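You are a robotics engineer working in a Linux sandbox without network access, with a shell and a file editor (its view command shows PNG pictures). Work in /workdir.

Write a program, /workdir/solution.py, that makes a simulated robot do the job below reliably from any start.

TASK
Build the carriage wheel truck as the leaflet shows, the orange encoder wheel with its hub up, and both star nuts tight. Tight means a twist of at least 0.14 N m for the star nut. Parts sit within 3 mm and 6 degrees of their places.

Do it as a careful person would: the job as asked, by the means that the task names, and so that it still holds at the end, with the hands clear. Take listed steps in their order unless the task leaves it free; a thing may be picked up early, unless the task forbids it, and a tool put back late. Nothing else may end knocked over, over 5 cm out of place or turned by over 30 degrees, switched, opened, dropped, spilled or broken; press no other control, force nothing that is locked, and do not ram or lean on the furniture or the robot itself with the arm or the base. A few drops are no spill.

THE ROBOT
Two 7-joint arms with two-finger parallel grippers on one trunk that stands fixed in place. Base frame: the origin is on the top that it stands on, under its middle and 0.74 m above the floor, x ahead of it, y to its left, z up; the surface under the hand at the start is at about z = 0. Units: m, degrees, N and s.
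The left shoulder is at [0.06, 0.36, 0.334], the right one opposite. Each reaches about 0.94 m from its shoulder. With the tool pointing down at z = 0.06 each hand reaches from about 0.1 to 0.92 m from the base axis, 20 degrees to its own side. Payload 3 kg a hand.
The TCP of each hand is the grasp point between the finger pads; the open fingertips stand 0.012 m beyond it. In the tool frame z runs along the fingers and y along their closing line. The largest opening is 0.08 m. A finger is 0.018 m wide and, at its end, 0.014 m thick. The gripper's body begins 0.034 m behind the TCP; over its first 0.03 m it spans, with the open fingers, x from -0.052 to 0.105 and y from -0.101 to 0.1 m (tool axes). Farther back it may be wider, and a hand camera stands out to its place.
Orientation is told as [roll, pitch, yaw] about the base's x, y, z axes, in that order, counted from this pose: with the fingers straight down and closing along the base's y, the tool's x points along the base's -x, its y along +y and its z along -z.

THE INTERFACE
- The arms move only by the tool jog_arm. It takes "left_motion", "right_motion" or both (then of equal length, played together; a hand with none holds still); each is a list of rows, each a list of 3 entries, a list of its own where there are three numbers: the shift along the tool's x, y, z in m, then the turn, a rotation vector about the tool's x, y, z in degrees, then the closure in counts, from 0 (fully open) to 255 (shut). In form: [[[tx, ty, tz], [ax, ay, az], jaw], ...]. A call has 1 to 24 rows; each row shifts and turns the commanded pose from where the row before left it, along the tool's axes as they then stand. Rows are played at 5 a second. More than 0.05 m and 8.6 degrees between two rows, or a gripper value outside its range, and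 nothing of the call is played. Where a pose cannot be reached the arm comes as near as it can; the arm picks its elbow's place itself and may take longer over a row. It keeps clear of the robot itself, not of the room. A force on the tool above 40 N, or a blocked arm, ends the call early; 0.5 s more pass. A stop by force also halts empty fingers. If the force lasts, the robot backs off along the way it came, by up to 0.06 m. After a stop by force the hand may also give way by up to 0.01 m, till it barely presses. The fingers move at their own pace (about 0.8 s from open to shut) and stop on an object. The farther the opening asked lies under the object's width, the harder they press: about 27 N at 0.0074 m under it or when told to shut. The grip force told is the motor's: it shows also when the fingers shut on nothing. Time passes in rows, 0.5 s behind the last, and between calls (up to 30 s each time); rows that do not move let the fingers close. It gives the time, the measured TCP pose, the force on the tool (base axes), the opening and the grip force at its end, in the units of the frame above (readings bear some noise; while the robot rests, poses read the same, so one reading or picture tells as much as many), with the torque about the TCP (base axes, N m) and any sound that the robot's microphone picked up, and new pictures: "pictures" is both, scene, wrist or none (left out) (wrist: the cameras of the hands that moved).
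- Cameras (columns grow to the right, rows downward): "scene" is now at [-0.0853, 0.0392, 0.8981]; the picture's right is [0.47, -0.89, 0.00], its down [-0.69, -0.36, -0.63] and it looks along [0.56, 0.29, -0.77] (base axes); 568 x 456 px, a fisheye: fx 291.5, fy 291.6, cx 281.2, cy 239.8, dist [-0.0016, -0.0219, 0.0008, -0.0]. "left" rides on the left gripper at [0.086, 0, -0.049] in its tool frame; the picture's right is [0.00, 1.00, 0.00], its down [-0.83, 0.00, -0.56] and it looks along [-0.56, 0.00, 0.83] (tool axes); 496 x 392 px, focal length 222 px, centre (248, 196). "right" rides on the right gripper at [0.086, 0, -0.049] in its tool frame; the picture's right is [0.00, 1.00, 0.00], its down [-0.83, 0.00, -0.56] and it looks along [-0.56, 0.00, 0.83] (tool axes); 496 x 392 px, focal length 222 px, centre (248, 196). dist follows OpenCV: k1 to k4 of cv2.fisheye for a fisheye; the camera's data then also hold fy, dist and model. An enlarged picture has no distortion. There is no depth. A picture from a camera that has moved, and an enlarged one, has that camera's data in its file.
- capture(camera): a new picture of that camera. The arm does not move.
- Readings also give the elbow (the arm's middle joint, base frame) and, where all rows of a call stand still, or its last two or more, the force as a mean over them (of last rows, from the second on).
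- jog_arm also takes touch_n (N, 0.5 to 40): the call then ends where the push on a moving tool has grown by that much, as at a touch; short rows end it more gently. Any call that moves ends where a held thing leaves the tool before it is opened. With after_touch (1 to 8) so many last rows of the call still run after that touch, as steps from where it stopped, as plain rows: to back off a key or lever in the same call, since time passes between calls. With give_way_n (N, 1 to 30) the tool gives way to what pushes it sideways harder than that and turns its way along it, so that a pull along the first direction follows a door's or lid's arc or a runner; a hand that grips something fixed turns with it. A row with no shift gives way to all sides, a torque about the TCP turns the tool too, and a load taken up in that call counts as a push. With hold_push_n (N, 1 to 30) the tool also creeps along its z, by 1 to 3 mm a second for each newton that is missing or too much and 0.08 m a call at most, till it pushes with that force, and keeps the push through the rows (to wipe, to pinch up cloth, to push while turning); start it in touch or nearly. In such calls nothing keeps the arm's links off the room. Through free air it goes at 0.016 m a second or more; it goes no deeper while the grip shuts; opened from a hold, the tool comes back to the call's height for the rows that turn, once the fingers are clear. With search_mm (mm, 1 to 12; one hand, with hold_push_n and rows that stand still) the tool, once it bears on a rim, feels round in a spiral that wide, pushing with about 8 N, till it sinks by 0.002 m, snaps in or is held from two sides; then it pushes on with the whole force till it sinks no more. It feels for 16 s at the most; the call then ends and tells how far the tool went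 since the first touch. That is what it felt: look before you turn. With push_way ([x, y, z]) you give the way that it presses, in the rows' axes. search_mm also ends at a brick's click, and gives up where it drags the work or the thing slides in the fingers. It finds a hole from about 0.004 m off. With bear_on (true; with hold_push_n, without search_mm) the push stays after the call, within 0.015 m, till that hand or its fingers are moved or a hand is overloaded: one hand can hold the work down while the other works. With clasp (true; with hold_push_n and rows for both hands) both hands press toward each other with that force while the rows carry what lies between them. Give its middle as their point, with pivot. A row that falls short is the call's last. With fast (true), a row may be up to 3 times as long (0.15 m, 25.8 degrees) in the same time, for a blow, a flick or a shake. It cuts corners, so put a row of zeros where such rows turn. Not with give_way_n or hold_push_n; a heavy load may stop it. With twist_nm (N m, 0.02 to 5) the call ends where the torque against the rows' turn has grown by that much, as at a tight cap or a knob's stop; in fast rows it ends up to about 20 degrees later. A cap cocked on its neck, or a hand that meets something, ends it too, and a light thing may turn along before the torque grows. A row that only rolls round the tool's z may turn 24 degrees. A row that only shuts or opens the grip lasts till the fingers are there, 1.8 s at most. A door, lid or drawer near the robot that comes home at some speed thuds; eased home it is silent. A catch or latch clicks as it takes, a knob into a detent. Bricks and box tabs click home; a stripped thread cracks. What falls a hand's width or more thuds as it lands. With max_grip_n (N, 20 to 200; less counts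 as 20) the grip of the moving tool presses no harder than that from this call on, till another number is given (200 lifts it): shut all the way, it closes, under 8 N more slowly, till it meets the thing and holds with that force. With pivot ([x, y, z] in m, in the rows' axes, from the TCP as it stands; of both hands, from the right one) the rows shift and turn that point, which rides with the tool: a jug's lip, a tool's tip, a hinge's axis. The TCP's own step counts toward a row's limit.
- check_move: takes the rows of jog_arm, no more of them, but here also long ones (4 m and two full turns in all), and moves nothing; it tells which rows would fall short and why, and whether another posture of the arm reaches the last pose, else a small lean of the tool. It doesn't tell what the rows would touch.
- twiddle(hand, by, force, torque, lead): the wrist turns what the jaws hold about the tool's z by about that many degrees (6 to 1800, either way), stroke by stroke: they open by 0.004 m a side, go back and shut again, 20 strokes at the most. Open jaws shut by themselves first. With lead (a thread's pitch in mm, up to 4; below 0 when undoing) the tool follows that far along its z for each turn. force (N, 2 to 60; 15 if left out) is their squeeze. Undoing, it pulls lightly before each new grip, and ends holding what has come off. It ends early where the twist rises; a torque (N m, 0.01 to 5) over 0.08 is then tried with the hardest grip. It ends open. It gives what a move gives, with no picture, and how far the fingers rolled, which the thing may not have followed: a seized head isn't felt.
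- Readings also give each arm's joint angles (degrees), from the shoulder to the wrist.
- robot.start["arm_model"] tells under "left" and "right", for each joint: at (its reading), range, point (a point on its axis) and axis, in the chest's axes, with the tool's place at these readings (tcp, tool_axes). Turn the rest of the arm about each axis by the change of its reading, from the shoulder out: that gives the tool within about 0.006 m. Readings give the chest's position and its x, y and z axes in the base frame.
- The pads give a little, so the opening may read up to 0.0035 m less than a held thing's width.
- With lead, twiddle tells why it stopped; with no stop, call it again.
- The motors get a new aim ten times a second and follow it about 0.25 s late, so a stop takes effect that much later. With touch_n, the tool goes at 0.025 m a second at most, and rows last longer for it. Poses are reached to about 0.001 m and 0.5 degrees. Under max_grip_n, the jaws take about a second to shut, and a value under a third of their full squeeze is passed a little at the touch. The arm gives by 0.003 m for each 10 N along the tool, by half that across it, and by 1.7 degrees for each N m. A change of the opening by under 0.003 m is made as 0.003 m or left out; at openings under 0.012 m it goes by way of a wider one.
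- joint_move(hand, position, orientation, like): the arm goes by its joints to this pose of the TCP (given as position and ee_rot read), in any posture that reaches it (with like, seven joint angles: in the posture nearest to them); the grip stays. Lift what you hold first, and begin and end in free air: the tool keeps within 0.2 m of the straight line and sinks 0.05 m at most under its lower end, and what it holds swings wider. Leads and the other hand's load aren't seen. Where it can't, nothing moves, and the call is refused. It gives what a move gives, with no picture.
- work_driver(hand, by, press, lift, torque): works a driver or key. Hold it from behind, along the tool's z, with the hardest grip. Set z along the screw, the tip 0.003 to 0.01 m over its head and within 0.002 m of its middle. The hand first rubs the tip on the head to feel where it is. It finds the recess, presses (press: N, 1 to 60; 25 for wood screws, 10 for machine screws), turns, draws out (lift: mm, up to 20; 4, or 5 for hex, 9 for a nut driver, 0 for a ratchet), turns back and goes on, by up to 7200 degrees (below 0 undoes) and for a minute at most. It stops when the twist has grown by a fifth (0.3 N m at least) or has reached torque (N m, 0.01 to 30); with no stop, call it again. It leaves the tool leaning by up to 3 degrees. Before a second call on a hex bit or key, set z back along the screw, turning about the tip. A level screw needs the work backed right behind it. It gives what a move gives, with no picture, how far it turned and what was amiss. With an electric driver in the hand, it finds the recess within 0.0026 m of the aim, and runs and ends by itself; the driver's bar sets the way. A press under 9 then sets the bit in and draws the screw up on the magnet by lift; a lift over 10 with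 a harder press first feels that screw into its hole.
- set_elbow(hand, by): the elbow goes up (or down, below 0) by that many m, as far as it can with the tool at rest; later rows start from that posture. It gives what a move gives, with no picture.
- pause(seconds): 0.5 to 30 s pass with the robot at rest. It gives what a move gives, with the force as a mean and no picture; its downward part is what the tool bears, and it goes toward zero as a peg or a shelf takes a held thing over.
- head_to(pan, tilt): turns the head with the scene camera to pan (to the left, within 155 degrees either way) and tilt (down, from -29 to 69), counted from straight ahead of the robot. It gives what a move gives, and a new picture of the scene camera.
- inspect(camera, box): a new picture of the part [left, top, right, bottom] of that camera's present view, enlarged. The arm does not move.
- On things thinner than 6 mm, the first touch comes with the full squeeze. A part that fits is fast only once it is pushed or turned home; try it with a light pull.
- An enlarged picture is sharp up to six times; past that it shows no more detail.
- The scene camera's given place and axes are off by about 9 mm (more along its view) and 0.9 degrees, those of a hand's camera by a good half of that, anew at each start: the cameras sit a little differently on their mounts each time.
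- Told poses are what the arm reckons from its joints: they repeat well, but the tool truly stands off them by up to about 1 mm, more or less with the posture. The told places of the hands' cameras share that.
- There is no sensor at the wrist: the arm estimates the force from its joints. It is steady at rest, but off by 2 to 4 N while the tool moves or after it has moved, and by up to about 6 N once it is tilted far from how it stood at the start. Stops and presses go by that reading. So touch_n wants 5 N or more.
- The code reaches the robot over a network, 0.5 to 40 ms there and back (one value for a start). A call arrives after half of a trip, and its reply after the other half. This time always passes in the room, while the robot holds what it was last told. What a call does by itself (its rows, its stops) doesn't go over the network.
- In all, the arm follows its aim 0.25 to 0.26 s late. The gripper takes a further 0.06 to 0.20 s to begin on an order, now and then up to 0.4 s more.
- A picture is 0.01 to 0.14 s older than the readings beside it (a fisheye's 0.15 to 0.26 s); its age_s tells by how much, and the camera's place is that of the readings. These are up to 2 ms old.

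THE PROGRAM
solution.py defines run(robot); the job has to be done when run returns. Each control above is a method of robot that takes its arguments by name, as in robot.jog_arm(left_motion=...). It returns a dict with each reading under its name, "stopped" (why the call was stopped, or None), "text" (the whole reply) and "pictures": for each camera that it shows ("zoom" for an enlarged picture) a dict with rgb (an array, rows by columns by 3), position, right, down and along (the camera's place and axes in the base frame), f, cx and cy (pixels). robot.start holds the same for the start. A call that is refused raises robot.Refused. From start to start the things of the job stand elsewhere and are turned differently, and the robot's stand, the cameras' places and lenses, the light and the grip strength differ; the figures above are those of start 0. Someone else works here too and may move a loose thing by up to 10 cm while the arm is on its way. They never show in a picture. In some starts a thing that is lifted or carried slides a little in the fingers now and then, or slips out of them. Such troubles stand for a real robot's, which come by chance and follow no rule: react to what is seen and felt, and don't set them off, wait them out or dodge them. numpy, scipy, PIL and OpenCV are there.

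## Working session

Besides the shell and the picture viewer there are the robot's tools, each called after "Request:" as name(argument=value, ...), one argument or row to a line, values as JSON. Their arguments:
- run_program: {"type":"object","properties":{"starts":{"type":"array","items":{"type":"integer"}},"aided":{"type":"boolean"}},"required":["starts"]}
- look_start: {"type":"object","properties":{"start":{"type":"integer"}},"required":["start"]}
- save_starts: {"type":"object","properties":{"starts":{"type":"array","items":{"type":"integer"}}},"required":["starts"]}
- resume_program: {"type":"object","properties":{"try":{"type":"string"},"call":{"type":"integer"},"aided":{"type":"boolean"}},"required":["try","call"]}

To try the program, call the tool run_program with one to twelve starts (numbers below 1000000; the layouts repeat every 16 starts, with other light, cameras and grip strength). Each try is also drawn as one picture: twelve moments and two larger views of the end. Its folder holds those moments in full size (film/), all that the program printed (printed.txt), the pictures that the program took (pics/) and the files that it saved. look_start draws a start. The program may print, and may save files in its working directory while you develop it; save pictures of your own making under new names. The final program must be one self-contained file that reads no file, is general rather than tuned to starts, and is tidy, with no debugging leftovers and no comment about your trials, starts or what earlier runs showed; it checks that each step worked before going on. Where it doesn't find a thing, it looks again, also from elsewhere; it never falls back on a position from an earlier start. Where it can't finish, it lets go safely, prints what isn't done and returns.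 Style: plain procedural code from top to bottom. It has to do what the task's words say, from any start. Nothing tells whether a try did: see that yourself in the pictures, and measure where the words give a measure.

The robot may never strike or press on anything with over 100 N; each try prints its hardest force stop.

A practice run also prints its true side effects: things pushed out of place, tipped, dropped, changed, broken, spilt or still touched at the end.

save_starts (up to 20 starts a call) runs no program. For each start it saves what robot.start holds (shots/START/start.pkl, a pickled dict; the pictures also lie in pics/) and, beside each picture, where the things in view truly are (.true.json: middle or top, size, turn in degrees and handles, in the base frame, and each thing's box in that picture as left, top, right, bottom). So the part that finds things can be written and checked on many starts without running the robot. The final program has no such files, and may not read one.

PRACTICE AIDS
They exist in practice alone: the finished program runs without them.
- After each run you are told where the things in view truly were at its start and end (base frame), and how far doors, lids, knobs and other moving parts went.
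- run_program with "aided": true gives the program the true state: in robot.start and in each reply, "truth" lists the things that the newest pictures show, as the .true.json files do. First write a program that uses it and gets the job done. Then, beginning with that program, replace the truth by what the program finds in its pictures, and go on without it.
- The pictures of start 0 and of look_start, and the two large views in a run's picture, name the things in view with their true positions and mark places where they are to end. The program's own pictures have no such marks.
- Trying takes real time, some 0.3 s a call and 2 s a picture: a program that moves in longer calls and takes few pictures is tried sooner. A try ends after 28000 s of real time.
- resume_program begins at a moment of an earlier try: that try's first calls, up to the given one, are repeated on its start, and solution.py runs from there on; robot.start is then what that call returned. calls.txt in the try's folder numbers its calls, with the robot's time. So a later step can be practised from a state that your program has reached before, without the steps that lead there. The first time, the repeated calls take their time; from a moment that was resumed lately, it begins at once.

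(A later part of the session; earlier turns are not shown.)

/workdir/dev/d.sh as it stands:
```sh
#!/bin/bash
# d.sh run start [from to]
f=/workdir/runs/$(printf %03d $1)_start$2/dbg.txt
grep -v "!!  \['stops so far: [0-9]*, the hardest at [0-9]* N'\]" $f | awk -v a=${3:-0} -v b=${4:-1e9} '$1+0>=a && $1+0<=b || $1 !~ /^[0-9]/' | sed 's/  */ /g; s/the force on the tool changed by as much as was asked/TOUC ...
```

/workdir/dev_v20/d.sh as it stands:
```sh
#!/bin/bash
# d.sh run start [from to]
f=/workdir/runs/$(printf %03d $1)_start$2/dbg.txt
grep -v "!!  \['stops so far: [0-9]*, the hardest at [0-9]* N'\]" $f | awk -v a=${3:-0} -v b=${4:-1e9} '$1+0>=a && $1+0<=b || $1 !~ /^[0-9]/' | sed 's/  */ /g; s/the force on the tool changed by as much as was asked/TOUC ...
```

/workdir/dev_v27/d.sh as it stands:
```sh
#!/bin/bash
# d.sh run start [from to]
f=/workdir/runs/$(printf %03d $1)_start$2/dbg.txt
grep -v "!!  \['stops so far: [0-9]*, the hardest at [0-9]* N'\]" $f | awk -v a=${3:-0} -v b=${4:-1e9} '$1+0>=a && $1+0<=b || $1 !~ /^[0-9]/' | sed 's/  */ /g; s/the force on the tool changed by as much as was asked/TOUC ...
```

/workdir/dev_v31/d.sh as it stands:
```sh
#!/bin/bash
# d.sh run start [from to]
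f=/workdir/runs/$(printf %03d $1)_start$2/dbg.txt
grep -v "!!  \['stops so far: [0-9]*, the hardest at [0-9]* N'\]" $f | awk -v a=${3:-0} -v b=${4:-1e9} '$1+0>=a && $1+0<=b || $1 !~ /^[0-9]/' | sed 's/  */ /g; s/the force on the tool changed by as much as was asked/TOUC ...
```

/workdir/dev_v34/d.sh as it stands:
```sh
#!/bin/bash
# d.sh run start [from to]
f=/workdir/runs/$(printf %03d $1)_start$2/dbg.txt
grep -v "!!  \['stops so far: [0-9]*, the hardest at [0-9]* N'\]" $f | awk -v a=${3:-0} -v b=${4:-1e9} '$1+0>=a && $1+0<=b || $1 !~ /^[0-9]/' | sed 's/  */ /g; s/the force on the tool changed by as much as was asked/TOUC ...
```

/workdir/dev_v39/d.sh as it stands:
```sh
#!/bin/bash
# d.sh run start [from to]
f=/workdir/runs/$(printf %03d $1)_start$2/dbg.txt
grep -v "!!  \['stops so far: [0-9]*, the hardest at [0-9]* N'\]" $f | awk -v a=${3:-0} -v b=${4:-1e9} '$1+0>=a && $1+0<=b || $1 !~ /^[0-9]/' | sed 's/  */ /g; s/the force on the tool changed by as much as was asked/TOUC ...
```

Request:
run_program(
  starts=[7000,7001,7002,7003,7004,7005,7006,7007,7008,7009,7010,7011],
)

```text
start 7000: the program ran to its end; ended at 1103 s after 941 calls; force stops 0; side effects: none; picture: runs/061_start7000/film.png
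truly, at the start (base frame, m): truck plate middle [0.3, 0.101, 0.038], turned -90.0 degrees; grooved wheel middle [0.412, 0.187, 0.009], turned 69.0 degrees; grooved wheel middle [0.352, -0.199, 0.009], turned 165.0 degrees; encoder wheel middle [0.424, -0.01, 0.013], turned 16.0 degrees; keeper bar middle [0.088, 0.129, 0.005], turned -95.0 degrees; star nut middle [0.191, 0.119, 0.008], turned 143.0 degrees; star nut middle [0.229, -0.074, 0.008], turned -64.0 degrees; leaflet middle [0.624, 0.08, 0.133], turned -84.0 degrees
truly, at the end (base frame, m): truck plate middle [0.3, 0.101, 0.038], turned -90.0 degrees; brass spacer middle [0.3, 0.18, 0.047], turned 80.0 degrees; grooved wheel middle [0.3, 0.021, 0.033], turned 12.0 degrees; grooved wheel middle [0.3, 0.181, 0.033], turned -172.0 degrees; encoder wheel middle [0.3, 0.101, 0.039], turned 68.0 degrees; keeper bar middle [0.3, 0.1, 0.057], turned -90.0 degrees; star nut middle [0.3, 0.181, 0.071], turned -151.0 degrees; star nut middle [0.3, 0.021, 0.071], turned -66.0 degrees
1022 The truck is built and both star nuts are tight.
1058 TEST grip 37.7 twist [0.46] nut turned 0.1
1093 TEST grip 37.8 twist [0.44] nut turned 0.0
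real 1062 cpu 62 pics 158 checks 110 calls 941 elbow 0.39

start 7001: the program ran to its end; ended at 1435 s after 1194 calls; force stops 0; side effects: none; picture: runs/061_start7001/film.png
truly, at the start (base frame, m): truck plate middle [0.293, -0.056, 0.038], turned -87.0 degrees; grooved wheel middle [0.4, -0.189, 0.009], turned 63.0 degrees; brass spacer middle [0.358, -0.303, 0.005], turned -142.0 degrees; grooved wheel middle [0.279, -0.496, 0.009], turned 156.0 degrees; encoder wheel middle [0.322, -0.231, 0.013], turned -11.0 degrees; keeper bar middle [0.423, -0.035, 0.005], turned -81.0 degrees; star nut middle [0.331, 0.298, 0.008], turned 11.0 degrees; star nut middle [0.298, -0.325, 0.008], turned 99.0 degrees; leaflet middle [0.614, -0.065, 0.133], turned -75.0 degrees
truly, at the end (base frame, m): truck plate middle [0.291, -0.057, 0.038], turned -88.0 degrees; brass spacer middle [0.288, 0.023, 0.047], turned 100.0 degrees; grooved wheel middle [0.293, -0.136, 0.033], turned 109.0 degrees; grooved wheel middle [0.289, 0.023, 0.033], turned -129.0 degrees; keeper bar middle [0.29, -0.056, 0.057], turned -88.0 degrees; star nut middle [0.293, -0.137, 0.071], turned 1.0 degrees; star nut middle [0.289, 0.023, 0.071], turned 113.0 degrees; eyelet bar middle [0.42, 0.85, 0.014], turned -96.0 degrees
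98 Trouble: the spacer has slipped out of the fingers.
461 Trouble: the spacer has slipped out of the fingers.
1354 The truck is built and both star nuts are tight.
1390 TEST grip 29.7 twist [0.38] nut turned 0.0
1425 TEST grip 30.0 twist [0.36] nut turned 0.6
real 1256 cpu 85 pics 192 checks 121 calls 1194 elbow 0.40

start 7002: the program ran to its end; ended at 1028 s after 908 calls; force stops 0; side effects: none; picture: runs/061_start7002/film.png
truly, at the start (base frame, m): truck plate middle [0.341, 0.097, 0.038], turned -7.0 degrees; grooved wheel middle [0.416, 0.275, 0.009], turned -35.0 degrees; grooved wheel middle [0.224, -0.278, 0.009], turned -158.0 degrees; encoder wheel middle [0.106, 0.077, 0.013], turned -75.0 degrees; keeper bar middle [0.423, -0.078, 0.005], turned 75.0 degrees; star nut middle [0.346, 0.347, 0.008], turned -166.0 degrees; star nut middle [0.532, -0.122, 0.008], turned -126.0 degrees; leaflet middle [0.66, 0.209, 0.133], turned -92.0 degrees
truly, at the end (base frame, m): truck plate middle [0.341, 0.098, 0.038], turned -7.0 degrees; grooved wheel middle [0.42, 0.088, 0.033], turned -59.0 degrees; grooved wheel middle [0.262, 0.108, 0.033], turned -133.0 degrees; encoder wheel middle [0.341, 0.098, 0.039], turned -176.0 degrees; keeper bar middle [0.341, 0.098, 0.057], turned 173.0 degrees; star nut middle [0.262, 0.108, 0.071], turned -140.0 degrees; star nut middle [0.42, 0.088, 0.071], turned 168.0 degrees
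950 The truck is built and both star nuts are tight.
988 TEST grip 41.0 twist [0.   0.27] nut turned 0.2
1021 TEST grip 40.2 twist [0.39] nut turned 0.0
real 1005 cpu 52 pics 162 checks 75 calls 908 elbow 0.37

start 7003: the program ran to its end; ended at 1180 s after 1009 calls; force stops 0; side effects: none; picture: runs/061_start7003/film.png
truly, at the start (base frame, m): truck plate middle [0.258, 0.038, 0.038], turned -94.0 degrees; brass spacer middle [0.366, -0.039, 0.005], turned 44.0 degrees; grooved wheel middle [0.113, 0.213, 0.009], turned 134.0 degrees; brass spacer middle [0.493, 0.041, 0.005], turned -111.0 degrees; brass spacer middle [0.553, -0.241, 0.005], turned 118.0 degrees; grooved wheel middle [0.35, -0.243, 0.009], turned 60.0 degrees; encoder wheel middle [0.156, -0.09, 0.013], turned 41.0 degrees; keeper bar middle [0.434, 0.096, 0.005], turned 100.0 degrees; star nut middle [0.211, 0.208, 0.008], turned 91.0 degrees; star nut middle [0.439, -0.055, 0.008], turned 11.0 degrees; leaflet middle [0.648, 0.014, 0.133], turned -94.0 degrees
truly, at the end (base frame, m): truck plate middle [0.258, 0.038, 0.038], turned -95.0 degrees; grooved wheel middle [0.265, 0.117, 0.033], turned -54.0 degrees; brass spacer middle [0.265, 0.117, 0.047], turned -55.0 degrees; grooved wheel middle [0.252, -0.041, 0.033], turned 59.0 degrees; encoder wheel middle [0.258, 0.038, 0.039], turned 45.0 degrees; keeper bar middle [0.258, 0.038, 0.057], turned 85.0 degrees; star nut middle [0.265, 0.117, 0.071], turned 97.0 degrees; star nut middle [0.252, -0.042, 0.071], turned 60.0 degrees
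418 Trouble: the bar has slipped out of the fingers.
1086 The truck is built and both star nuts are tight.
1132 TEST grip 25.1 twist [ 0.2   0.2   0.02 -0.12 -0.03  0.06  0.24] nut turned 0.4
1171 TEST grip 25.2 twist [0.2  0.24] nut turned 0.1
real 1235 cpu 73 pics 168 checks 118 calls 1009 elbow 0.36

start 7004: the program ran to its end; ended at 1145 s after 999 calls; force stops 0; side effects: none; picture: runs/061_start7004/film.png
truly, at the start (base frame, m): truck plate middle [0.339, 0.179, 0.038], turned -90.0 degrees; grooved wheel middle [0.321, -0.02, 0.009], turned -20.0 degrees; grooved wheel middle [0.373, -0.174, 0.009], turned 130.0 degrees; encoder wheel middle [0.265, -0.296, 0.013], turned 74.0 degrees; keeper bar middle [0.464, 0.173, 0.005], turned -94.0 degrees; star nut middle [0.382, 0.38, 0.008], turned -13.0 degrees; star nut middle [0.194, -0.137, 0.008], turned 176.0 degrees; leaflet middle [0.645, 0.145, 0.133], turned -92.0 degrees
truly, at the end (base frame, m): truck plate middle [0.338, 0.179, 0.038], turned -90.0 degrees; brass spacer middle [0.338, 0.26, 0.047], turned -103.0 degrees; grooved wheel middle [0.338, 0.099, 0.033], turned -26.0 degrees; grooved wheel middle [0.339, 0.259, 0.033], turned 171.0 degrees; encoder wheel middle [0.338, 0.179, 0.039], turned 126.0 degrees; keeper bar middle [0.337, 0.178, 0.057], turned -90.0 degrees; star nut middle [0.338, 0.099, 0.071], turned -45.0 degrees; star nut middle [0.339, 0.259, 0.071], turned -171.0 degrees
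1053 The truck is built and both star nuts are tight.
1093 TEST grip 22.2 twist [0.38] nut turned -0.1
1135 TEST grip 22.1 twist [0.14 0.21] nut turned 0.0
real 1088 cpu 65 pics 161 checks 98 calls 999 elbow 0.43

start 7005: the program ran to its end; ended at 1197 s after 1034 calls; force stops 0; side effects: none; picture: runs/061_start7005/film.png
truly, at the start (base frame, m): truck plate middle [0.27, -0.023, 0.038], turned -88.0 degrees; grooved wheel middle [0.387, 0.122, 0.009], turned -180.0 degrees; brass spacer middle [0.428, -0.195, 0.005], turned -180.0 degrees; grooved wheel middle [0.154, 0.019, 0.009], turned -131.0 degrees; encoder wheel middle [0.398, -0.259, 0.013], turned -172.0 degrees; keeper bar middle [0.412, -0.064, 0.005], turned -77.0 degrees; star nut middle [0.307, 0.352, 0.008], turned 7.0 degrees; star nut middle [0.357, -0.42, 0.008], turned 146.0 degrees; leaflet middle [0.64, -0.038, 0.133], turned -90.0 degrees
truly, at the end (base frame, m): truck plate middle [0.268, -0.024, 0.038], turned -88.0 degrees; brass spacer middle [0.265, 0.056, 0.047], turned -90.0 degrees; grooved wheel middle [0.27, -0.104, 0.033], turned -173.0 degrees; brass spacer middle [0.27, -0.103, 0.047], turned 16.0 degrees; grooved wheel middle [0.266, 0.057, 0.033], turned -83.0 degrees; encoder wheel middle [0.267, -0.023, 0.039], turned -131.0 degrees; keeper bar middle [0.267, -0.023, 0.057], turned -88.0 degrees; star nut middle [0.266, 0.056, 0.071], turned -9.0 degrees; star nut middle [0.27, -0.104, 0.071], turned -137.0 degrees
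111 Trouble: the spacer has slipped out of the fingers.
1107 The truck is built and both star nuts are tight.
1142 TEST grip 28.0 twist [0.12 0.29] nut turned -0.2
1188 TEST grip 28.2 twist [0.61] nut turned 0.1
real 1103 cpu 57 pics 176 checks 85 calls 1034 elbow 0.38

start 7006: the program ran to its end; ended at 1094 s after 949 calls; force stops 0; side effects: none; picture: runs/061_start7006/film.png
truly, at the start (base frame, m): truck plate middle [0.201, 0.013, 0.038], turned 18.0 degrees; grooved wheel middle [0.362, 0.205, 0.009], turned -164.0 degrees; brass spacer middle [0.438, 0.007, 0.005], turned -97.0 degrees; grooved wheel middle [0.124, -0.146, 0.009], turned 127.0 degrees; encoder wheel middle [0.22, -0.125, 0.013], turned 105.0 degrees; keeper bar middle [0.315, -0.219, 0.005], turned -114.0 degrees; star nut middle [0.3, 0.382, 0.008], turned 114.0 degrees; star nut middle [0.462, -0.194, 0.008], turned 175.0 degrees; leaflet middle [0.639, 0.105, 0.133], turned -96.0 degrees
truly, at the end (base frame, m): truck plate middle [0.2, 0.015, 0.038], turned 18.0 degrees; brass spacer middle [0.276, 0.04, 0.047], turned -147.0 degrees; grooved wheel middle [0.125, -0.01, 0.033], turned 72.0 degrees; grooved wheel middle [0.276, 0.04, 0.033], turned 169.0 degrees; encoder wheel middle [0.2, 0.015, 0.039], turned 120.0 degrees; keeper bar middle [0.199, 0.016, 0.057], turned -162.0 degrees; star nut middle [0.276, 0.04, 0.071], turned -55.0 degrees; star nut middle [0.124, -0.01, 0.071], turned 101.0 degrees
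1011 The truck is built and both star nuts are tight.
1045 TEST grip 28.4 twist [0.31] nut turned -0.2
1084 TEST grip 28.6 twist [0.28] nut turned -0.0
real 1086 cpu 62 pics 165 checks 72 calls 949 elbow 0.44

start 7007: the program ran to its end; ended at 1134 s after 952 calls; force stops 0; side effects: none; picture: runs/061_start7007/film.png
truly, at the start (base frame, m): truck plate middle [0.295, 0.163, 0.038], turned -86.0 degrees; brass spacer middle [0.389, 0.278, 0.005], turned 10.0 degrees; grooved wheel middle [0.128, 0.076, 0.009], turned 109.0 degrees; brass spacer middle [0.429, -0.048, 0.005], turned -101.0 degrees; grooved wheel middle [0.421, -0.241, 0.009], turned -76.0 degrees; encoder wheel middle [0.283, -0.085, 0.013], turned 116.0 degrees; keeper bar middle [0.403, 0.089, 0.005], turned -104.0 degrees; star nut middle [0.395, 0.344, 0.008], turned -48.0 degrees; star nut middle [0.124, -0.094, 0.008], turned 54.0 degrees; leaflet middle [0.609, 0.081, 0.133], turned -94.0 degrees
truly, at the end (base frame, m): truck plate middle [0.295, 0.163, 0.038], turned -86.0 degrees; brass spacer middle [0.289, 0.243, 0.047], turned 30.0 degrees; grooved wheel middle [0.29, 0.243, 0.033], turned 118.0 degrees; grooved wheel middle [0.3, 0.083, 0.033], turned -34.0 degrees; encoder wheel middle [0.295, 0.163, 0.039], turned 126.0 degrees; keeper bar middle [0.294, 0.162, 0.057], turned -86.0 degrees; star nut middle [0.3, 0.083, 0.071], turned -109.0 degrees; star nut middle [0.29, 0.243, 0.071], turned 11.0 degrees
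1043 The truck is built and both star nuts are tight.
1081 TEST grip 30.6 twist [0.3] nut turned 0.1
1124 TEST grip 30.1 twist [0.54] nut turned 0.2
real 1076 cpu 63 pics 160 checks 75 calls 952 elbow 0.44

start 7008: the program ran to its end; ended at 1102 s after 935 calls; force stops 0; side effects: none; picture: runs/061_start7008/film.png
truly, at the start (base frame, m): truck plate middle [0.318, 0.087, 0.038], turned -88.0 degrees; grooved wheel middle [0.435, 0.226, 0.009], turned 141.0 degrees; brass spacer middle [0.42, -0.176, 0.005], turned 131.0 degrees; brass spacer middle [0.501, -0.175, 0.005], turned -76.0 degrees; grooved wheel middle [0.3, -0.136, 0.009], turned -40.0 degrees; encoder wheel middle [0.282, -0.368, 0.013], turned 124.0 degrees; keeper bar middle [0.446, -0.015, 0.005], turned 113.0 degrees; star nut middle [0.193, 0.124, 0.008], turned 74.0 degrees; star nut middle [0.139, 0.008, 0.008], turned -166.0 degrees; leaflet middle [0.619, 0.202, 0.133], turned -89.0 degrees
truly, at the end (base frame, m): truck plate middle [0.317, 0.087, 0.038], turned -88.0 degrees; brass spacer middle [0.314, 0.166, 0.047], turned 171.0 degrees; grooved wheel middle [0.319, 0.007, 0.033], turned 77.0 degrees; grooved wheel middle [0.314, 0.167, 0.033], turned -27.0 degrees; encoder wheel middle [0.317, 0.087, 0.039], turned 137.0 degrees; keeper bar middle [0.316, 0.086, 0.057], turned 92.0 degrees; star nut middle [0.314, 0.167, 0.071], turned 139.0 degrees; star nut middle [0.32, 0.007, 0.071], turned -112.0 degrees
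1019 The truck is built and both star nuts are tight.
1057 TEST grip 40.6 twist [0.33] nut turned 0.3
1093 TEST grip 41.0 twist [0.58] nut turned 0.1
real 1039 cpu 60 pics 167 checks 75 calls 935 elbow 0.37

start 7009: the program ran to its end; ended at 1137 s after 961 calls; force stops 0; side effects: none; picture: runs/061_start7009/film.png
truly, at the start (base frame, m): truck plate middle [0.259, -0.104, 0.038], turned 47.0 degrees; brass spacer middle [0.405, -0.156, 0.005], turned -43.0 degrees; grooved wheel middle [0.168, 0.067, 0.009], turned -2.0 degrees; brass spacer middle [0.456, -0.137, 0.005], turned 37.0 degrees; brass spacer middle [0.415, -0.23, 0.005], turned 14.0 degrees; grooved wheel middle [0.352, -0.293, 0.009], turned 151.0 degrees; encoder wheel middle [0.301, -0.412, 0.013], turned -66.0 degrees; keeper bar middle [0.441, 0.01, 0.005], turned -101.0 degrees; star nut middle [0.352, 0.18, 0.008], turned 168.0 degrees; star nut middle [0.25, -0.334, 0.008], turned -177.0 degrees; leaflet middle [0.647, -0.066, 0.133], turned -89.0 degrees
truly, at the end (base frame, m): truck plate middle [0.259, -0.103, 0.038], turned 48.0 degrees; brass spacer middle [0.313, -0.043, 0.047], turned -165.0 degrees; grooved wheel middle [0.205, -0.162, 0.033], turned -7.0 degrees; grooved wheel middle [0.313, -0.044, 0.033], turned 160.0 degrees; keeper bar middle [0.259, -0.103, 0.057], turned -132.0 degrees; star nut middle [0.205, -0.162, 0.071], turned 96.0 degrees; star nut middle [0.313, -0.044, 0.071], turned 64.0 degrees; eyelet bar middle [0.42, 0.85, 0.014], turned -96.0 degrees
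330 Trouble: the arm fell short.
340 Trouble: the arm fell short.
350 Trouble: the arm fell short.
1063 The truck is built and both star nuts are tight.
1099 TEST grip 28.2 twist [0.31] nut turned 0.0
1130 TEST grip 28.3 twist [0.34] nut turned -0.0
real 1092 cpu 60 pics 166 checks 111 calls 961 elbow 0.34

start 7010: the program ran to its end; ended at 2031 s after 1866 calls; force stops 0; side effects: none; picture: runs/061_start7010/film.png
truly, at the start (base frame, m): truck plate middle [0.281, 0.006, 0.038], turned -91.0 degrees; grooved wheel middle [0.188, 0.142, 0.009], turned 169.0 degrees; brass spacer middle [0.46, 0.106, 0.005], turned -50.0 degrees; grooved wheel middle [0.115, 0.038, 0.009], turned 149.0 degrees; encoder wheel middle [0.491, -0.345, 0.013], turned -157.0 degrees; keeper bar middle [0.373, -0.078, 0.005], turned 97.0 degrees; star nut middle [0.148, 0.209, 0.008], turned -163.0 degrees; star nut middle [0.264, -0.334, 0.008], turned -170.0 degrees; leaflet middle [0.626, 0.059, 0.133], turned -87.0 degrees
truly, at the end (base frame, m): truck plate middle [0.282, 0.008, 0.038], turned -92.0 degrees; brass spacer middle [0.285, 0.087, 0.047], turned 61.0 degrees; grooved wheel middle [0.279, -0.072, 0.033], turned 130.0 degrees; grooved wheel middle [0.285, 0.088, 0.033], turned -172.0 degrees; keeper bar middle [0.282, 0.008, 0.057], turned 88.0 degrees; star nut middle [0.279, -0.072, 0.071], turned 160.0 degrees; star nut middle [0.284, 0.087, 0.071], turned 101.0 degrees
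46 Trouble: the spacer has slipped out of the fingers.
167 Trouble: the spacer has slipped out of the fingers.
466 Trouble: no spacer was found in reach.
573 Trouble: no spacer was found in reach.
642 Trouble: no spacer was found in reach.
766 Trouble: no spacer lay upright where it had been seen.
801 Trouble: the arm fell short.
912 Trouble: the arm fell short.
966 Trouble: no spacer was found in reach.
1068 Trouble: no spacer was found in reach.
1935 The truck is built and both star nuts are tight.
1975 TEST grip 27.2 twist [0.53] nut turned -0.2
2022 TEST grip 27.1 twist [0.08 0.01 0.09 0.29] nut turned 0.1
real 1691 cpu 171 pics 253 checks 455 calls 1866 elbow 0.39

start 7011: the program ran to its end; ended at 1342 s after 1194 calls; force stops 0; side effects: none; picture: runs/061_start7011/film.png
truly, at the start (base frame, m): truck plate middle [0.175, 0.137, 0.038], turned -50.0 degrees; brass spacer middle [0.433, 0.075, 0.005], turned -69.0 degrees; grooved wheel middle [0.464, 0.422, 0.009], turned -115.0 degrees; brass spacer middle [0.423, 0.006, 0.005], turned -118.0 degrees; brass spacer middle [0.499, -0.016, 0.005], turned -173.0 degrees; grooved wheel middle [0.369, -0.142, 0.009], turned 156.0 degrees; encoder wheel middle [0.147, -0.185, 0.013], turned -91.0 degrees; keeper bar middle [0.438, 0.257, 0.005], turned -69.0 degrees; star nut middle [0.328, 0.126, 0.008], turned -162.0 degrees; star nut middle [0.23, -0.092, 0.008], turned 50.0 degrees; leaflet middle [0.646, 0.099, 0.133], turned -93.0 degrees
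truly, at the end (base frame, m): truck plate middle [0.175, 0.137, 0.038], turned -50.0 degrees; brass spacer middle [0.226, 0.076, 0.047], turned 122.0 degrees; grooved wheel middle [0.123, 0.198, 0.033], turned 167.0 degrees; brass spacer middle [0.123, 0.198, 0.047], turned -77.0 degrees; grooved wheel middle [0.225, 0.075, 0.033], turned -169.0 degrees; encoder wheel middle [0.175, 0.137, 0.039], turned -169.0 degrees; keeper bar middle [0.175, 0.137, 0.057], turned -50.0 degrees; star nut middle [0.123, 0.198, 0.071], turned 12.0 degrees; star nut middle [0.226, 0.076, 0.071], turned 92.0 degrees
118 Trouble: the stud is out of reach with this grip.
904 Trouble: the arm fell short.
1258 The truck is built and both star nuts are tight.
1297 TEST grip 26.0 twist [0.52] nut turned 0.1
1334 TEST grip 25.6 twist [0.19 0.08 0.08 0.21] nut turned -0.3
real 1288 cpu 63 pics 188 checks 139 calls 1194 elbow 0.28
```

```bash
cd /workdir/dev; W=190 ./d.sh 61 7010 165 1130 | grep -v -E "aim|plate (left|right)|held True|lowered|stays|look_about|put_on|thread_on|let_go| pick | recover" | cut -c1-190 | head -150
```

```text
 166.0 #157 !! ['row 2 (right hand): the held thing left the tool; the commanded pose is now the measured one'] [('[205.0 43.2 119.2 y-0.0 l0.0]', 0.0, [-0.3, -0.7, -0.4])]
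 167.1 #158 >>> Trouble: the spacer has slipped out of the fingers.
 169.0 #161 fill ('spacer', 1)
 169.0 #161 find_lost ('spacer', 1)
 169.0 #161 look_down right
 172.1 #163 goto right [205.0 43.2 220.0 y85.2 l15.0] of 84 checks 23 elbows [[-4, 40, 64], [3, -28, 65]]
 173.2 #166 stock 33 whe(112,39)3.6 whe(187,147)3.2 spa(455,102)3.7 bar(371,-76)1.2
 173.2 #166 look_down right
 176.5 #168 goto right [205.0 43.2 220.0 y55.2 l15.0] of 84 checks 24 elbows [[-4, 40, 64], [4, -28, 65]]
 177.5 #171 stock 35 whe(189,147)3.2 whe(113,39)3.1 nut(150,209)2.6 spa(132,193)3.5 spa(454,102)3.4 bar(371,-79)3.2
 177.5 #171 study ('spacer', '')
 191.0 #177 goto left [132.0 193.2 220.0 y-81.7 l30.0] of 26 checks 26 elbows [[-3, 48, 63], [3, -33, 66]]
 192.0 #179 fits spacer [132. 193.2 0. ] v36 0.28 0.26 0.24 0.15 0.15 [(array([133., 195., 9.]), array([-0.66, -0.75, 0. ]))]
 192.0 #179 topple ('spacer', '')
 195.8 #185 goto left [132.4 194.9 30.7 y-41.1 l30.0] of 3 checks 30 elbows [[2, 36, 66], [3, -33, 66]]
 202.9 #197 look_down left
 205.1 #199 goto left [132.8 194.5 300.0 y-96.3 l15.0] of 52 checks 39 elbows [[22, 61, 47], [3, -33, 66]]
 206.1 #202 stock 38 whe(190,140)3.6 whe(115,33)2.2 nut(162,228)2.1 spa(140,205)2.9
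 206.1 #202 studied spacer [132.79 194.53 0. ] up [0. 0. 1.] False v38 
 206.1 #202 study ('spacer', '')
 210.8 #204 goto left [454.0 102.2 150.0 y-3.2 l0.0] of 84 checks 40 elbows [[26, 47, 57], [3, -33, 66]]
 211.8 #206 fits spacer [454. 102.2 0. ] v39 0.90 0.90 0.90 0.90 0.50 [(array([459., 105., 9.]), array([-0.78, 0.63, 0. ]))]
 211.8 #206 studied spacer [459.65 105.57 -0.16] up [ 0. -0. 1.] False v39 0.90 0.90 0.90 0.90 0.50
 211.8 #206 study ('spacer', '')
 216.6 #208 goto left [140.0 204.5 300.0 y-107.8 l30.0] of 26 checks 41 elbows [[24, 56, 52], [3, -33, 66]]
 217.7 #210 fits spacer [140. 204.53 0. ] v40 0.78 0.99 0.97 0.92 0.91 [(array([140., 205., 9.]), array([0.5 , 0.87, 0. ]))]
 217.7 #210 studied spacer [139.94 203.92 -0.14] up [-0. -0. 1.] False v40 0.78 0.99 0.97 0.92 0.91
 232.2 #217 goto right [333.0 3.7 135.0 y-1.4 l0.0] of 60 checks 43 elbows [[-10, 62, 45], [18, -31, 64]]
 234.9 #221 goto right [459.6 105.6 13.8 y4.4 l0.0] of 21 checks 44 elbows [[-10, 62, 45], [29, -27, 54]]
 235.9 #223 stock 42 spa(457,106)3.3
 235.9 #224 part True spacer [458.9 105.47 -0.2 ] -3.4 v43 sh 0.96
 239.1 #228 part True spacer [458.8 105.34 0.23] -3.4 v44 sh 0.94
 258.9 #249 goto right [282.4 87.4 47.0 y93.5 l0.2] of 21 checks 46 elbows [[-10, 62, 45], [27, -30, 57]]
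 286.7 #280 goto right [333.3 3.9 135.0 y-1.3 l0.0] of 60 checks 48 elbows [[-10, 62, 45], [18, -31, 63]]
 287.7 #283 seat spacer -0.80 v51 sh 0.87
 287.7 #283 fill ('wheel', -1)
 294.8 #286 goto right [190.0 139.5 14.0 y120.4 l0.0] of 52 checks 49 elbows [[-10, 62, 45], [28, -26, 55]]
 295.9 #288 stock 52 whe(107,36)3.6 whe(190,150)2.4 nut(160,219)2.6 spa(143,200)3.6
 295.9 #289 part True wheel [188.32 142.06 -0.05] -0.0 v53 sh 0.99
 298.9 #293 part True wheel [188.18 142.31 -0.18] -0.0 v54 sh 0.95
 307.4 #302 goto right [278.3 -74.5 47.0 y82.6 l-0.8] of 21 checks 51 elbows [[-11, 62, 45], [21, -42, 62]]
 324.9 #321 goto right [332.9 3.8 135.0 y-1.4 l0.0] of 60 checks 53 elbows [[-11, 61, 45], [19, -32, 63]]
 326.0 #324 seat wheel -0.49 v61 sh 0.85
 326.0 #324 fill ('wheel', 1)
 330.3 #327 goto right [107.0 35.5 16.8 y23.2 l45.0] of 11 checks 54 elbows [[-11, 61, 45], [31, -29, 53]]
 331.3 #329 stock 62 whe(114,38)3.1 nut(33,-46)1.0
 331.3 #330 part True wheel [114.3 37.65 0.06] -0.0 v63 sh 0.81
 334.4 #334 part True wheel [114.57 37.76 0.17] -0.0 v64 sh 0.80
 343.2 #343 goto right [282.5 86.2 47.0 y63.5 l44.7] of 17 checks 56 elbows [[-11, 62, 45], [31, -21, 48]]
 362.2 #364 goto right [333.1 4.0 135.0 y-1.4 l0.0] of 60 checks 58 elbows [[-11, 62, 45], [20, -33, 63]]
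 363.2 #367 seat wheel -0.29 v71 sh 0.89
 363.2 #367 fill ('spacer', -1)
 363.2 #367 study ('spacer', '')
 376.4 #373 goto left [143.0 199.5 220.0 y-47.7 l30.0] of 26 checks 60 elbows [[19, 58, 53], [-11, -59, 48]]
 377.4 #375 fits spacer [143. 199.53 0. ] v72 0.68 0.85 0.69 0.78 0.76 [(array([139., 205., 9.]), array([-0.63, 0.77, 0. ]))]
 377.4 #375 studied spacer [139.8 204.24 -0.19] up [ 0. -0. 1.] False v72 0.68 0.85 0.69 0.78 0.76
 382.6 #378 goto left [330.1 0.4 135.0 y-1.5 l0.0] of 60 checks 61 elbows [[21, 34, 62], [-11, -59, 48]]
 387.5 #382 goto left [175.1 -205.1 13.8 y-108.5 l-0.0] of 72 checks 62 elbows [[29, 21, 51], [-11, -59, 48]]
 388.5 #384 stock 74 nut(264,-326)2.4 spa(176,-203)3.2
 388.5 #385 part True spacer [ 175.4 -205.17 -0.4 ] -0.2 v75 sh 0.97
 391.6 #389 part True spacer [ 175.36 -204.79 0.46] -0.1 v76 sh 0.96
 404.7 #404 goto left [279.1 -75.4 59.7 y-93.3 l0.0] of 21 checks 64 elbows [[29, 33, 56], [-11, -59, 48]]
 435.0 #435 goto left [330.6 -0.1 135.0 y-1.2 l0.0] of 60 checks 66 elbows [[21, 34, 62], [-11, -59, 48]]
 436.1 #438 seat spacer -0.41 v83 sh 0.79
 436.1 #438 fill ('spacer', 1)
 449.0 #445 goto right [333.3 3.1 135.0 y-1.2 l0.0] of 60 checks 68 elbows [[-11, 60, 48], [19, -32, 63]]
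 450.0 #474 goto right None of 27 checks 95 elbows [[-11, 60, 48], [19, -32, 63]]
 465.0 #481 goto left [330.0 0.2 135.0 y-1.4 l0.0] of 60 checks 97 elbows [[21, 34, 63], [-11, -59, 49]]
 466.0 #488 goto left None of 5 checks 102 elbows [[20, 34, 63], [-11, -59, 49]]
 466.0 #488 >>> Trouble: no spacer was found in reach.
 467.3 #490 fill ('spacer', 1)
 467.3 #490 survey
 474.4 #500 stock 85 enc(489,-349)1.8 nut(259,-335)2.5 nut(155,220)2.2 spa(139,202)2.8 bar(371,-80)2.6
 474.4 #500 study ('spacer', '')
 486.3 #503 goto left [139.0 202.0 300.0 y-18.4 l30.0] of 26 checks 105 elbows [[11, 63, 51], [-11, -59, 49]]
 487.3 #505 fits spacer [139. 202. 0.] v86 0.91 0.94 0.95 0.90 0.86 [(array([139., 204., 9.]), array([-0.64, 0.77, 0. ]))]
 487.3 #505 studied spacer [139.52 204.24 -0.14] up [ 0. -0. 1.] False v86 0.91 0.94 0.95 0.90 0.86
 500.3 #512 goto right [333.5 3.4 135.0 y-1.1 l0.0] of 60 checks 107 elbows [[-11, 60, 48], [19, -32, 63]]
 504.0 #516 goto right [138.1 201.0 13.9 y67.0 l-0.0] of 26 checks 108 elbows [[-11, 60, 48], [25, -20, 55]]
 505.0 #518 stock 88 nut(157,219)2.5 nut(25,323)1.2 spa(139,202)3.4
 505.0 #519 part True spacer [139.17 203.6 -0.1 ] -3.3 v89 sh 0.98
 513.8 #528 goto right [136.8 200.5 16.8 y232.0 l30.0] of 23 checks 114 elbows [[-11, 60, 48], [27, -23, 54]]
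 514.9 #530 stock 90 nut(158,222)1.5 spa(140,205)2.8
 514.9 #531 part False spacer [140.17 204.6 0. ] 0.0 v91 sh 0.41
 514.9 #531 survey
 527.3 #542 stock 91 enc(489,-349)1.8 nut(259,-335)2.5 nut(155,220)2.2 spa(138,202)2.8 bar(371,-80)2.6
 527.3 #542 study ('spacer', '')
 538.3 #545 goto left [138.0 202.0 300.0 y11.3 l30.0] of 26 checks 116 elbows [[3, 66, 47], [-11, -60, 48]]
 539.3 #547 fits spacer [138. 202. 0.] v92 0.88 0.94 0.94 0.83 0.85 [(array([139., 204., 9.]), array([-1., -0., 0.]))]
 539.3 #547 studied spacer [139.51 204.47 -0.16] up [0. 0. 1.] False v92 0.88 0.94 0.94 0.83 0.85
 553.3 #554 goto right [138.1 201.3 13.8 y67.0 l0.0] of 23 checks 118 elbows [[-11, 60, 48], [22, -19, 56]]
 554.3 #556 stock 93 nut(158,218)2.5 nut(26,322)1.1 spa(139,201)3.4
 554.3 #557 part True spacer [139.48 203.7 -0.14] 3.2 v94 sh 0.99
 555.9 #585 goto right None of 27 checks 145 elbows [[-11, 60, 48], [22, -19, 56]]
 572.1 #592 goto left [230.6 11.4 135.0 y-181.4 l0.0] of 60 checks 147 elbows [[32, 44, 51], [-11, -59, 49]]
 573.2 #599 goto left None of 5 checks 152 elbows [[32, 44, 51], [-11, -59, 49]]
 573.2 #599 >>> Trouble: no spacer was found in reach.
 574.5 #601 fill ('spacer', 1)
 574.5 #601 survey
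 583.6 #611 stock 95 enc(490,-349)1.8 nut(259,-335)2.5 nut(156,220)2.2 spa(138,202)2.8 bar(371,-80)2.7
 583.6 #611 study ('spacer', '')
 593.8 #614 goto left [138.0 202.0 220.0 y-78.7 l30.0] of 26 checks 155 elbows [[19, 55, 57], [-11, -59, 49]]
 594.8 #616 fits spacer [138. 202. 0.] v96 0.73 0.91 0.91 0.85 0.81 [(array([140., 204., 9.]), array([-0.17, -0.99, -0. ]))]
 594.8 #616 studied spacer [140.06 204.36 -0.18] up [ 0. -0. 1.] False v96 0.73 0.91 0.91 0.85 0.81
 607.9 #623 goto right [334.3 3.3 135.0 y-1.3 l0.0] of 60 checks 157 elbows [[-11, 60, 48], [19, -32, 63]]
 611.6 #627 goto right [138.7 201.2 13.8 y66.9 l-0.0] of 27 checks 158 elbows [[-11, 60, 48], [25, -20, 55]]
 612.6 #629 stock 98 nut(157,218)2.5 nut(24,325)1.1 spa(138,202)3.4
 612.6 #630 part True spacer [139.23 203.77 -0.06] -2.2 v99 sh 0.99
 627.1 #637 goto left [345.1 -0.2 135.0 y-1.4 l15.0] of 60 checks 160 elbows [[25, 36, 60], [-11, -60, 47]]
 628.1 #643 goto left None of 4 checks 164 elbows [[25, 36, 60], [-11, -60, 47]]
 641.5 #650 goto right [333.3 3.1 135.0 y-1.1 l0.0] of 60 checks 166 elbows [[-11, 59, 49], [21, -34, 62]]
 642.5 #679 goto right None of 27 checks 193 elbows [[-11, 59, 49], [21, -34, 62]]
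 642.5 #679 >>> Trouble: no spacer was found in reach.
 644.4 #681 fill ('spacer', 1)
 644.4 #681 survey
 650.9 #691 stock 101 enc(490,-348)1.8 nut(259,-335)2.5 nut(156,221)2.2 spa(138,202)2.8 bar(371,-80)2.7
 650.9 #691 study ('spacer', '')
 661.8 #694 goto left [138.0 202.0 300.0 y-108.7 l30.0] of 26 checks 196 elbows [[23, 56, 53], [-11, -60, 48]]
 662.9 #696 fits spacer [138. 202. 0.] v102 0.76 0.99 0.99 0.96 1.00 [(array([140., 204., 9.]), array([-0.34, -0.94, -0. ]))]
 662.9 #696 studied spacer [140.17 203.9 -0.14] up [-0. -0. 1.] False v102 0.76 0.99 0.99 0.96 1.00
 679.3 #703 goto right [227.7 8.1 135.0 y178.5 l0.0] of 60 checks 198 elbows [[-11, 61, 47], [33, -42, 51]]
 684.0 #707 goto right [138.8 200.7 13.9 y66.9 l-0.0] of 23 checks 199 elbows [[-11, 61, 47], [28, -20, 52]]
 685.0 #709 stock 104 nut(156,219)2.5 nut(23,325)1.0 spa(138,202)3.4
 685.0 #710 part True spacer [139.14 203.7 -0.14] 3.3 v105 sh 0.99
 698.5 #717 goto left [346.6 -0.4 135.0 y-1.4 l15.0] of 60 checks 201 elbows [[27, 38, 58], [-10, -62, 45]]
 699.5 #723 goto left None of 4 checks 205 elbows [[27, 38, 58], [-10, -62, 45]]
 713.9 #730 goto right [228.4 7.3 135.0 y178.8 l0.0] of 60 checks 207 elbows [[-11, 60, 47], [35, -44, 46]]
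 717.5 #737 goto right [136.7 200.6 16.8 y232.0 l30.0] of 23 checks 211 elbows [[-11, 60, 47], [33, -24, 47]]
 718.5 #739 stock 108 nut(159,224)1.6 spa(140,205)2.8
 718.5 #740 part False spacer [140.14 204.7 0. ] 0.0 v109 sh 0.41
 718.5 #740 survey
 730.0 #751 stock 109 enc(490,-349)1.8 nut(259,-335)2.5 nut(156,221)2.2 spa(138,202)2.9 bar(371,-80)2.6
 730.0 #751 study ('spacer', '')
 739.7 #754 goto left [138.0 202.0 220.0 y-48.7 l30.0] of 26 checks 213 elbows [[18, 58, 54], [-10, -62, 45]]
 740.7 #756 fits spacer [138. 202. 0.] v110 0.83 0.92 0.85 0.77 0.81 [(array([140., 204., 9.]), array([ 0.76, -0.65, -0. ]))]
 740.7 #756 studied spacer [140.19 204.46 -0.18] up [ 0. -0. 1.] False v110 0.83 0.92 0.85 0.77 0.81
 755.8 #763 goto right [138.8 201.3 13.8 y66.9 l-0.0] of 23 checks 215 elbows [[-11, 60, 47], [27, -20, 52]]
 756.9 #765 stock 111 nut(156,218)2.5 nut(25,316)1.0 spa(138,201)3.3
 756.9 #766 part True spacer [139.28 203.66 -0.38] 1.6 v112 sh 0.99
 765.3 #775 goto right [136.9 200.6 16.5 y232.0 l30.0] of 23 checks 221 elbows [[-11, 60, 47], [29, -23, 53]]
 766.3 #777 stock 113 nut(158,223)1.6 spa(140,205)2.7
 766.3 #778 part False spacer [140.28 204.66 0. ] 0.0 v114 sh 0.41
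 766.3 #778 >>> Trouble: no spacer lay upright where it had been seen.
 767.8 #780 fill ('spacer', 1)
 767.8 #780 survey
 779.0 #791 stock 114 enc(489,-349)1.8 nut(259,-335)2.5 nut(156,221)2.2 spa(139,202)2.8 bar(371,-80)2.7
 779.0 #791 study ('spacer', '')
 788.4 #794 goto left [139.0 202.0 300.0 y-18.4 l30.0] of 26 checks 224 elbows [[12, 63, 51], [-10, -61, 47]]
 789.4 #796 fits spacer [139. 202. 0.] v115 0.86 0.96 0.96 0.88 0.85 [(array([139., 205., 9.]), array([-0.87, 0.5 , 0. ]))]
 789.4 #796 studied spacer [139.58 204.8 -0.14] up [ 0. -0. 1.] False v115 0.86 0.96 0.96 0.88 0.85
```

```bash
cd /workdir; cp dev/prod.py solution.py; wc -l solution.py; awk 'length>120' solution.py | wc -l; python3 -m pyflakes solution.py 2>/dev/null | head; grep -n "open(\|imwrite\|\.save(\|truth\|pickle" solution.py | head; grep -n -i "trial\|start[0-9]\|earlier run\|debug" solution.py | head
```

```text
1906 solution.py
0
200:    """Shifts each of some trial poses across a view. Returns the one with the most of the model on edges."""
1099:    """Fits a part, from the likeliest of some trial poses at one height. Only a perched one may tilt or rise."""
1207:        trials = [(centre + depth * (centre - view["place"]) - tilted @ middle, tilted)
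1209:        slid = fit_pose([sight], *slide_onto_edges(*sight, trials, 70), wide, (10, 6, 3, 3), middle)
```

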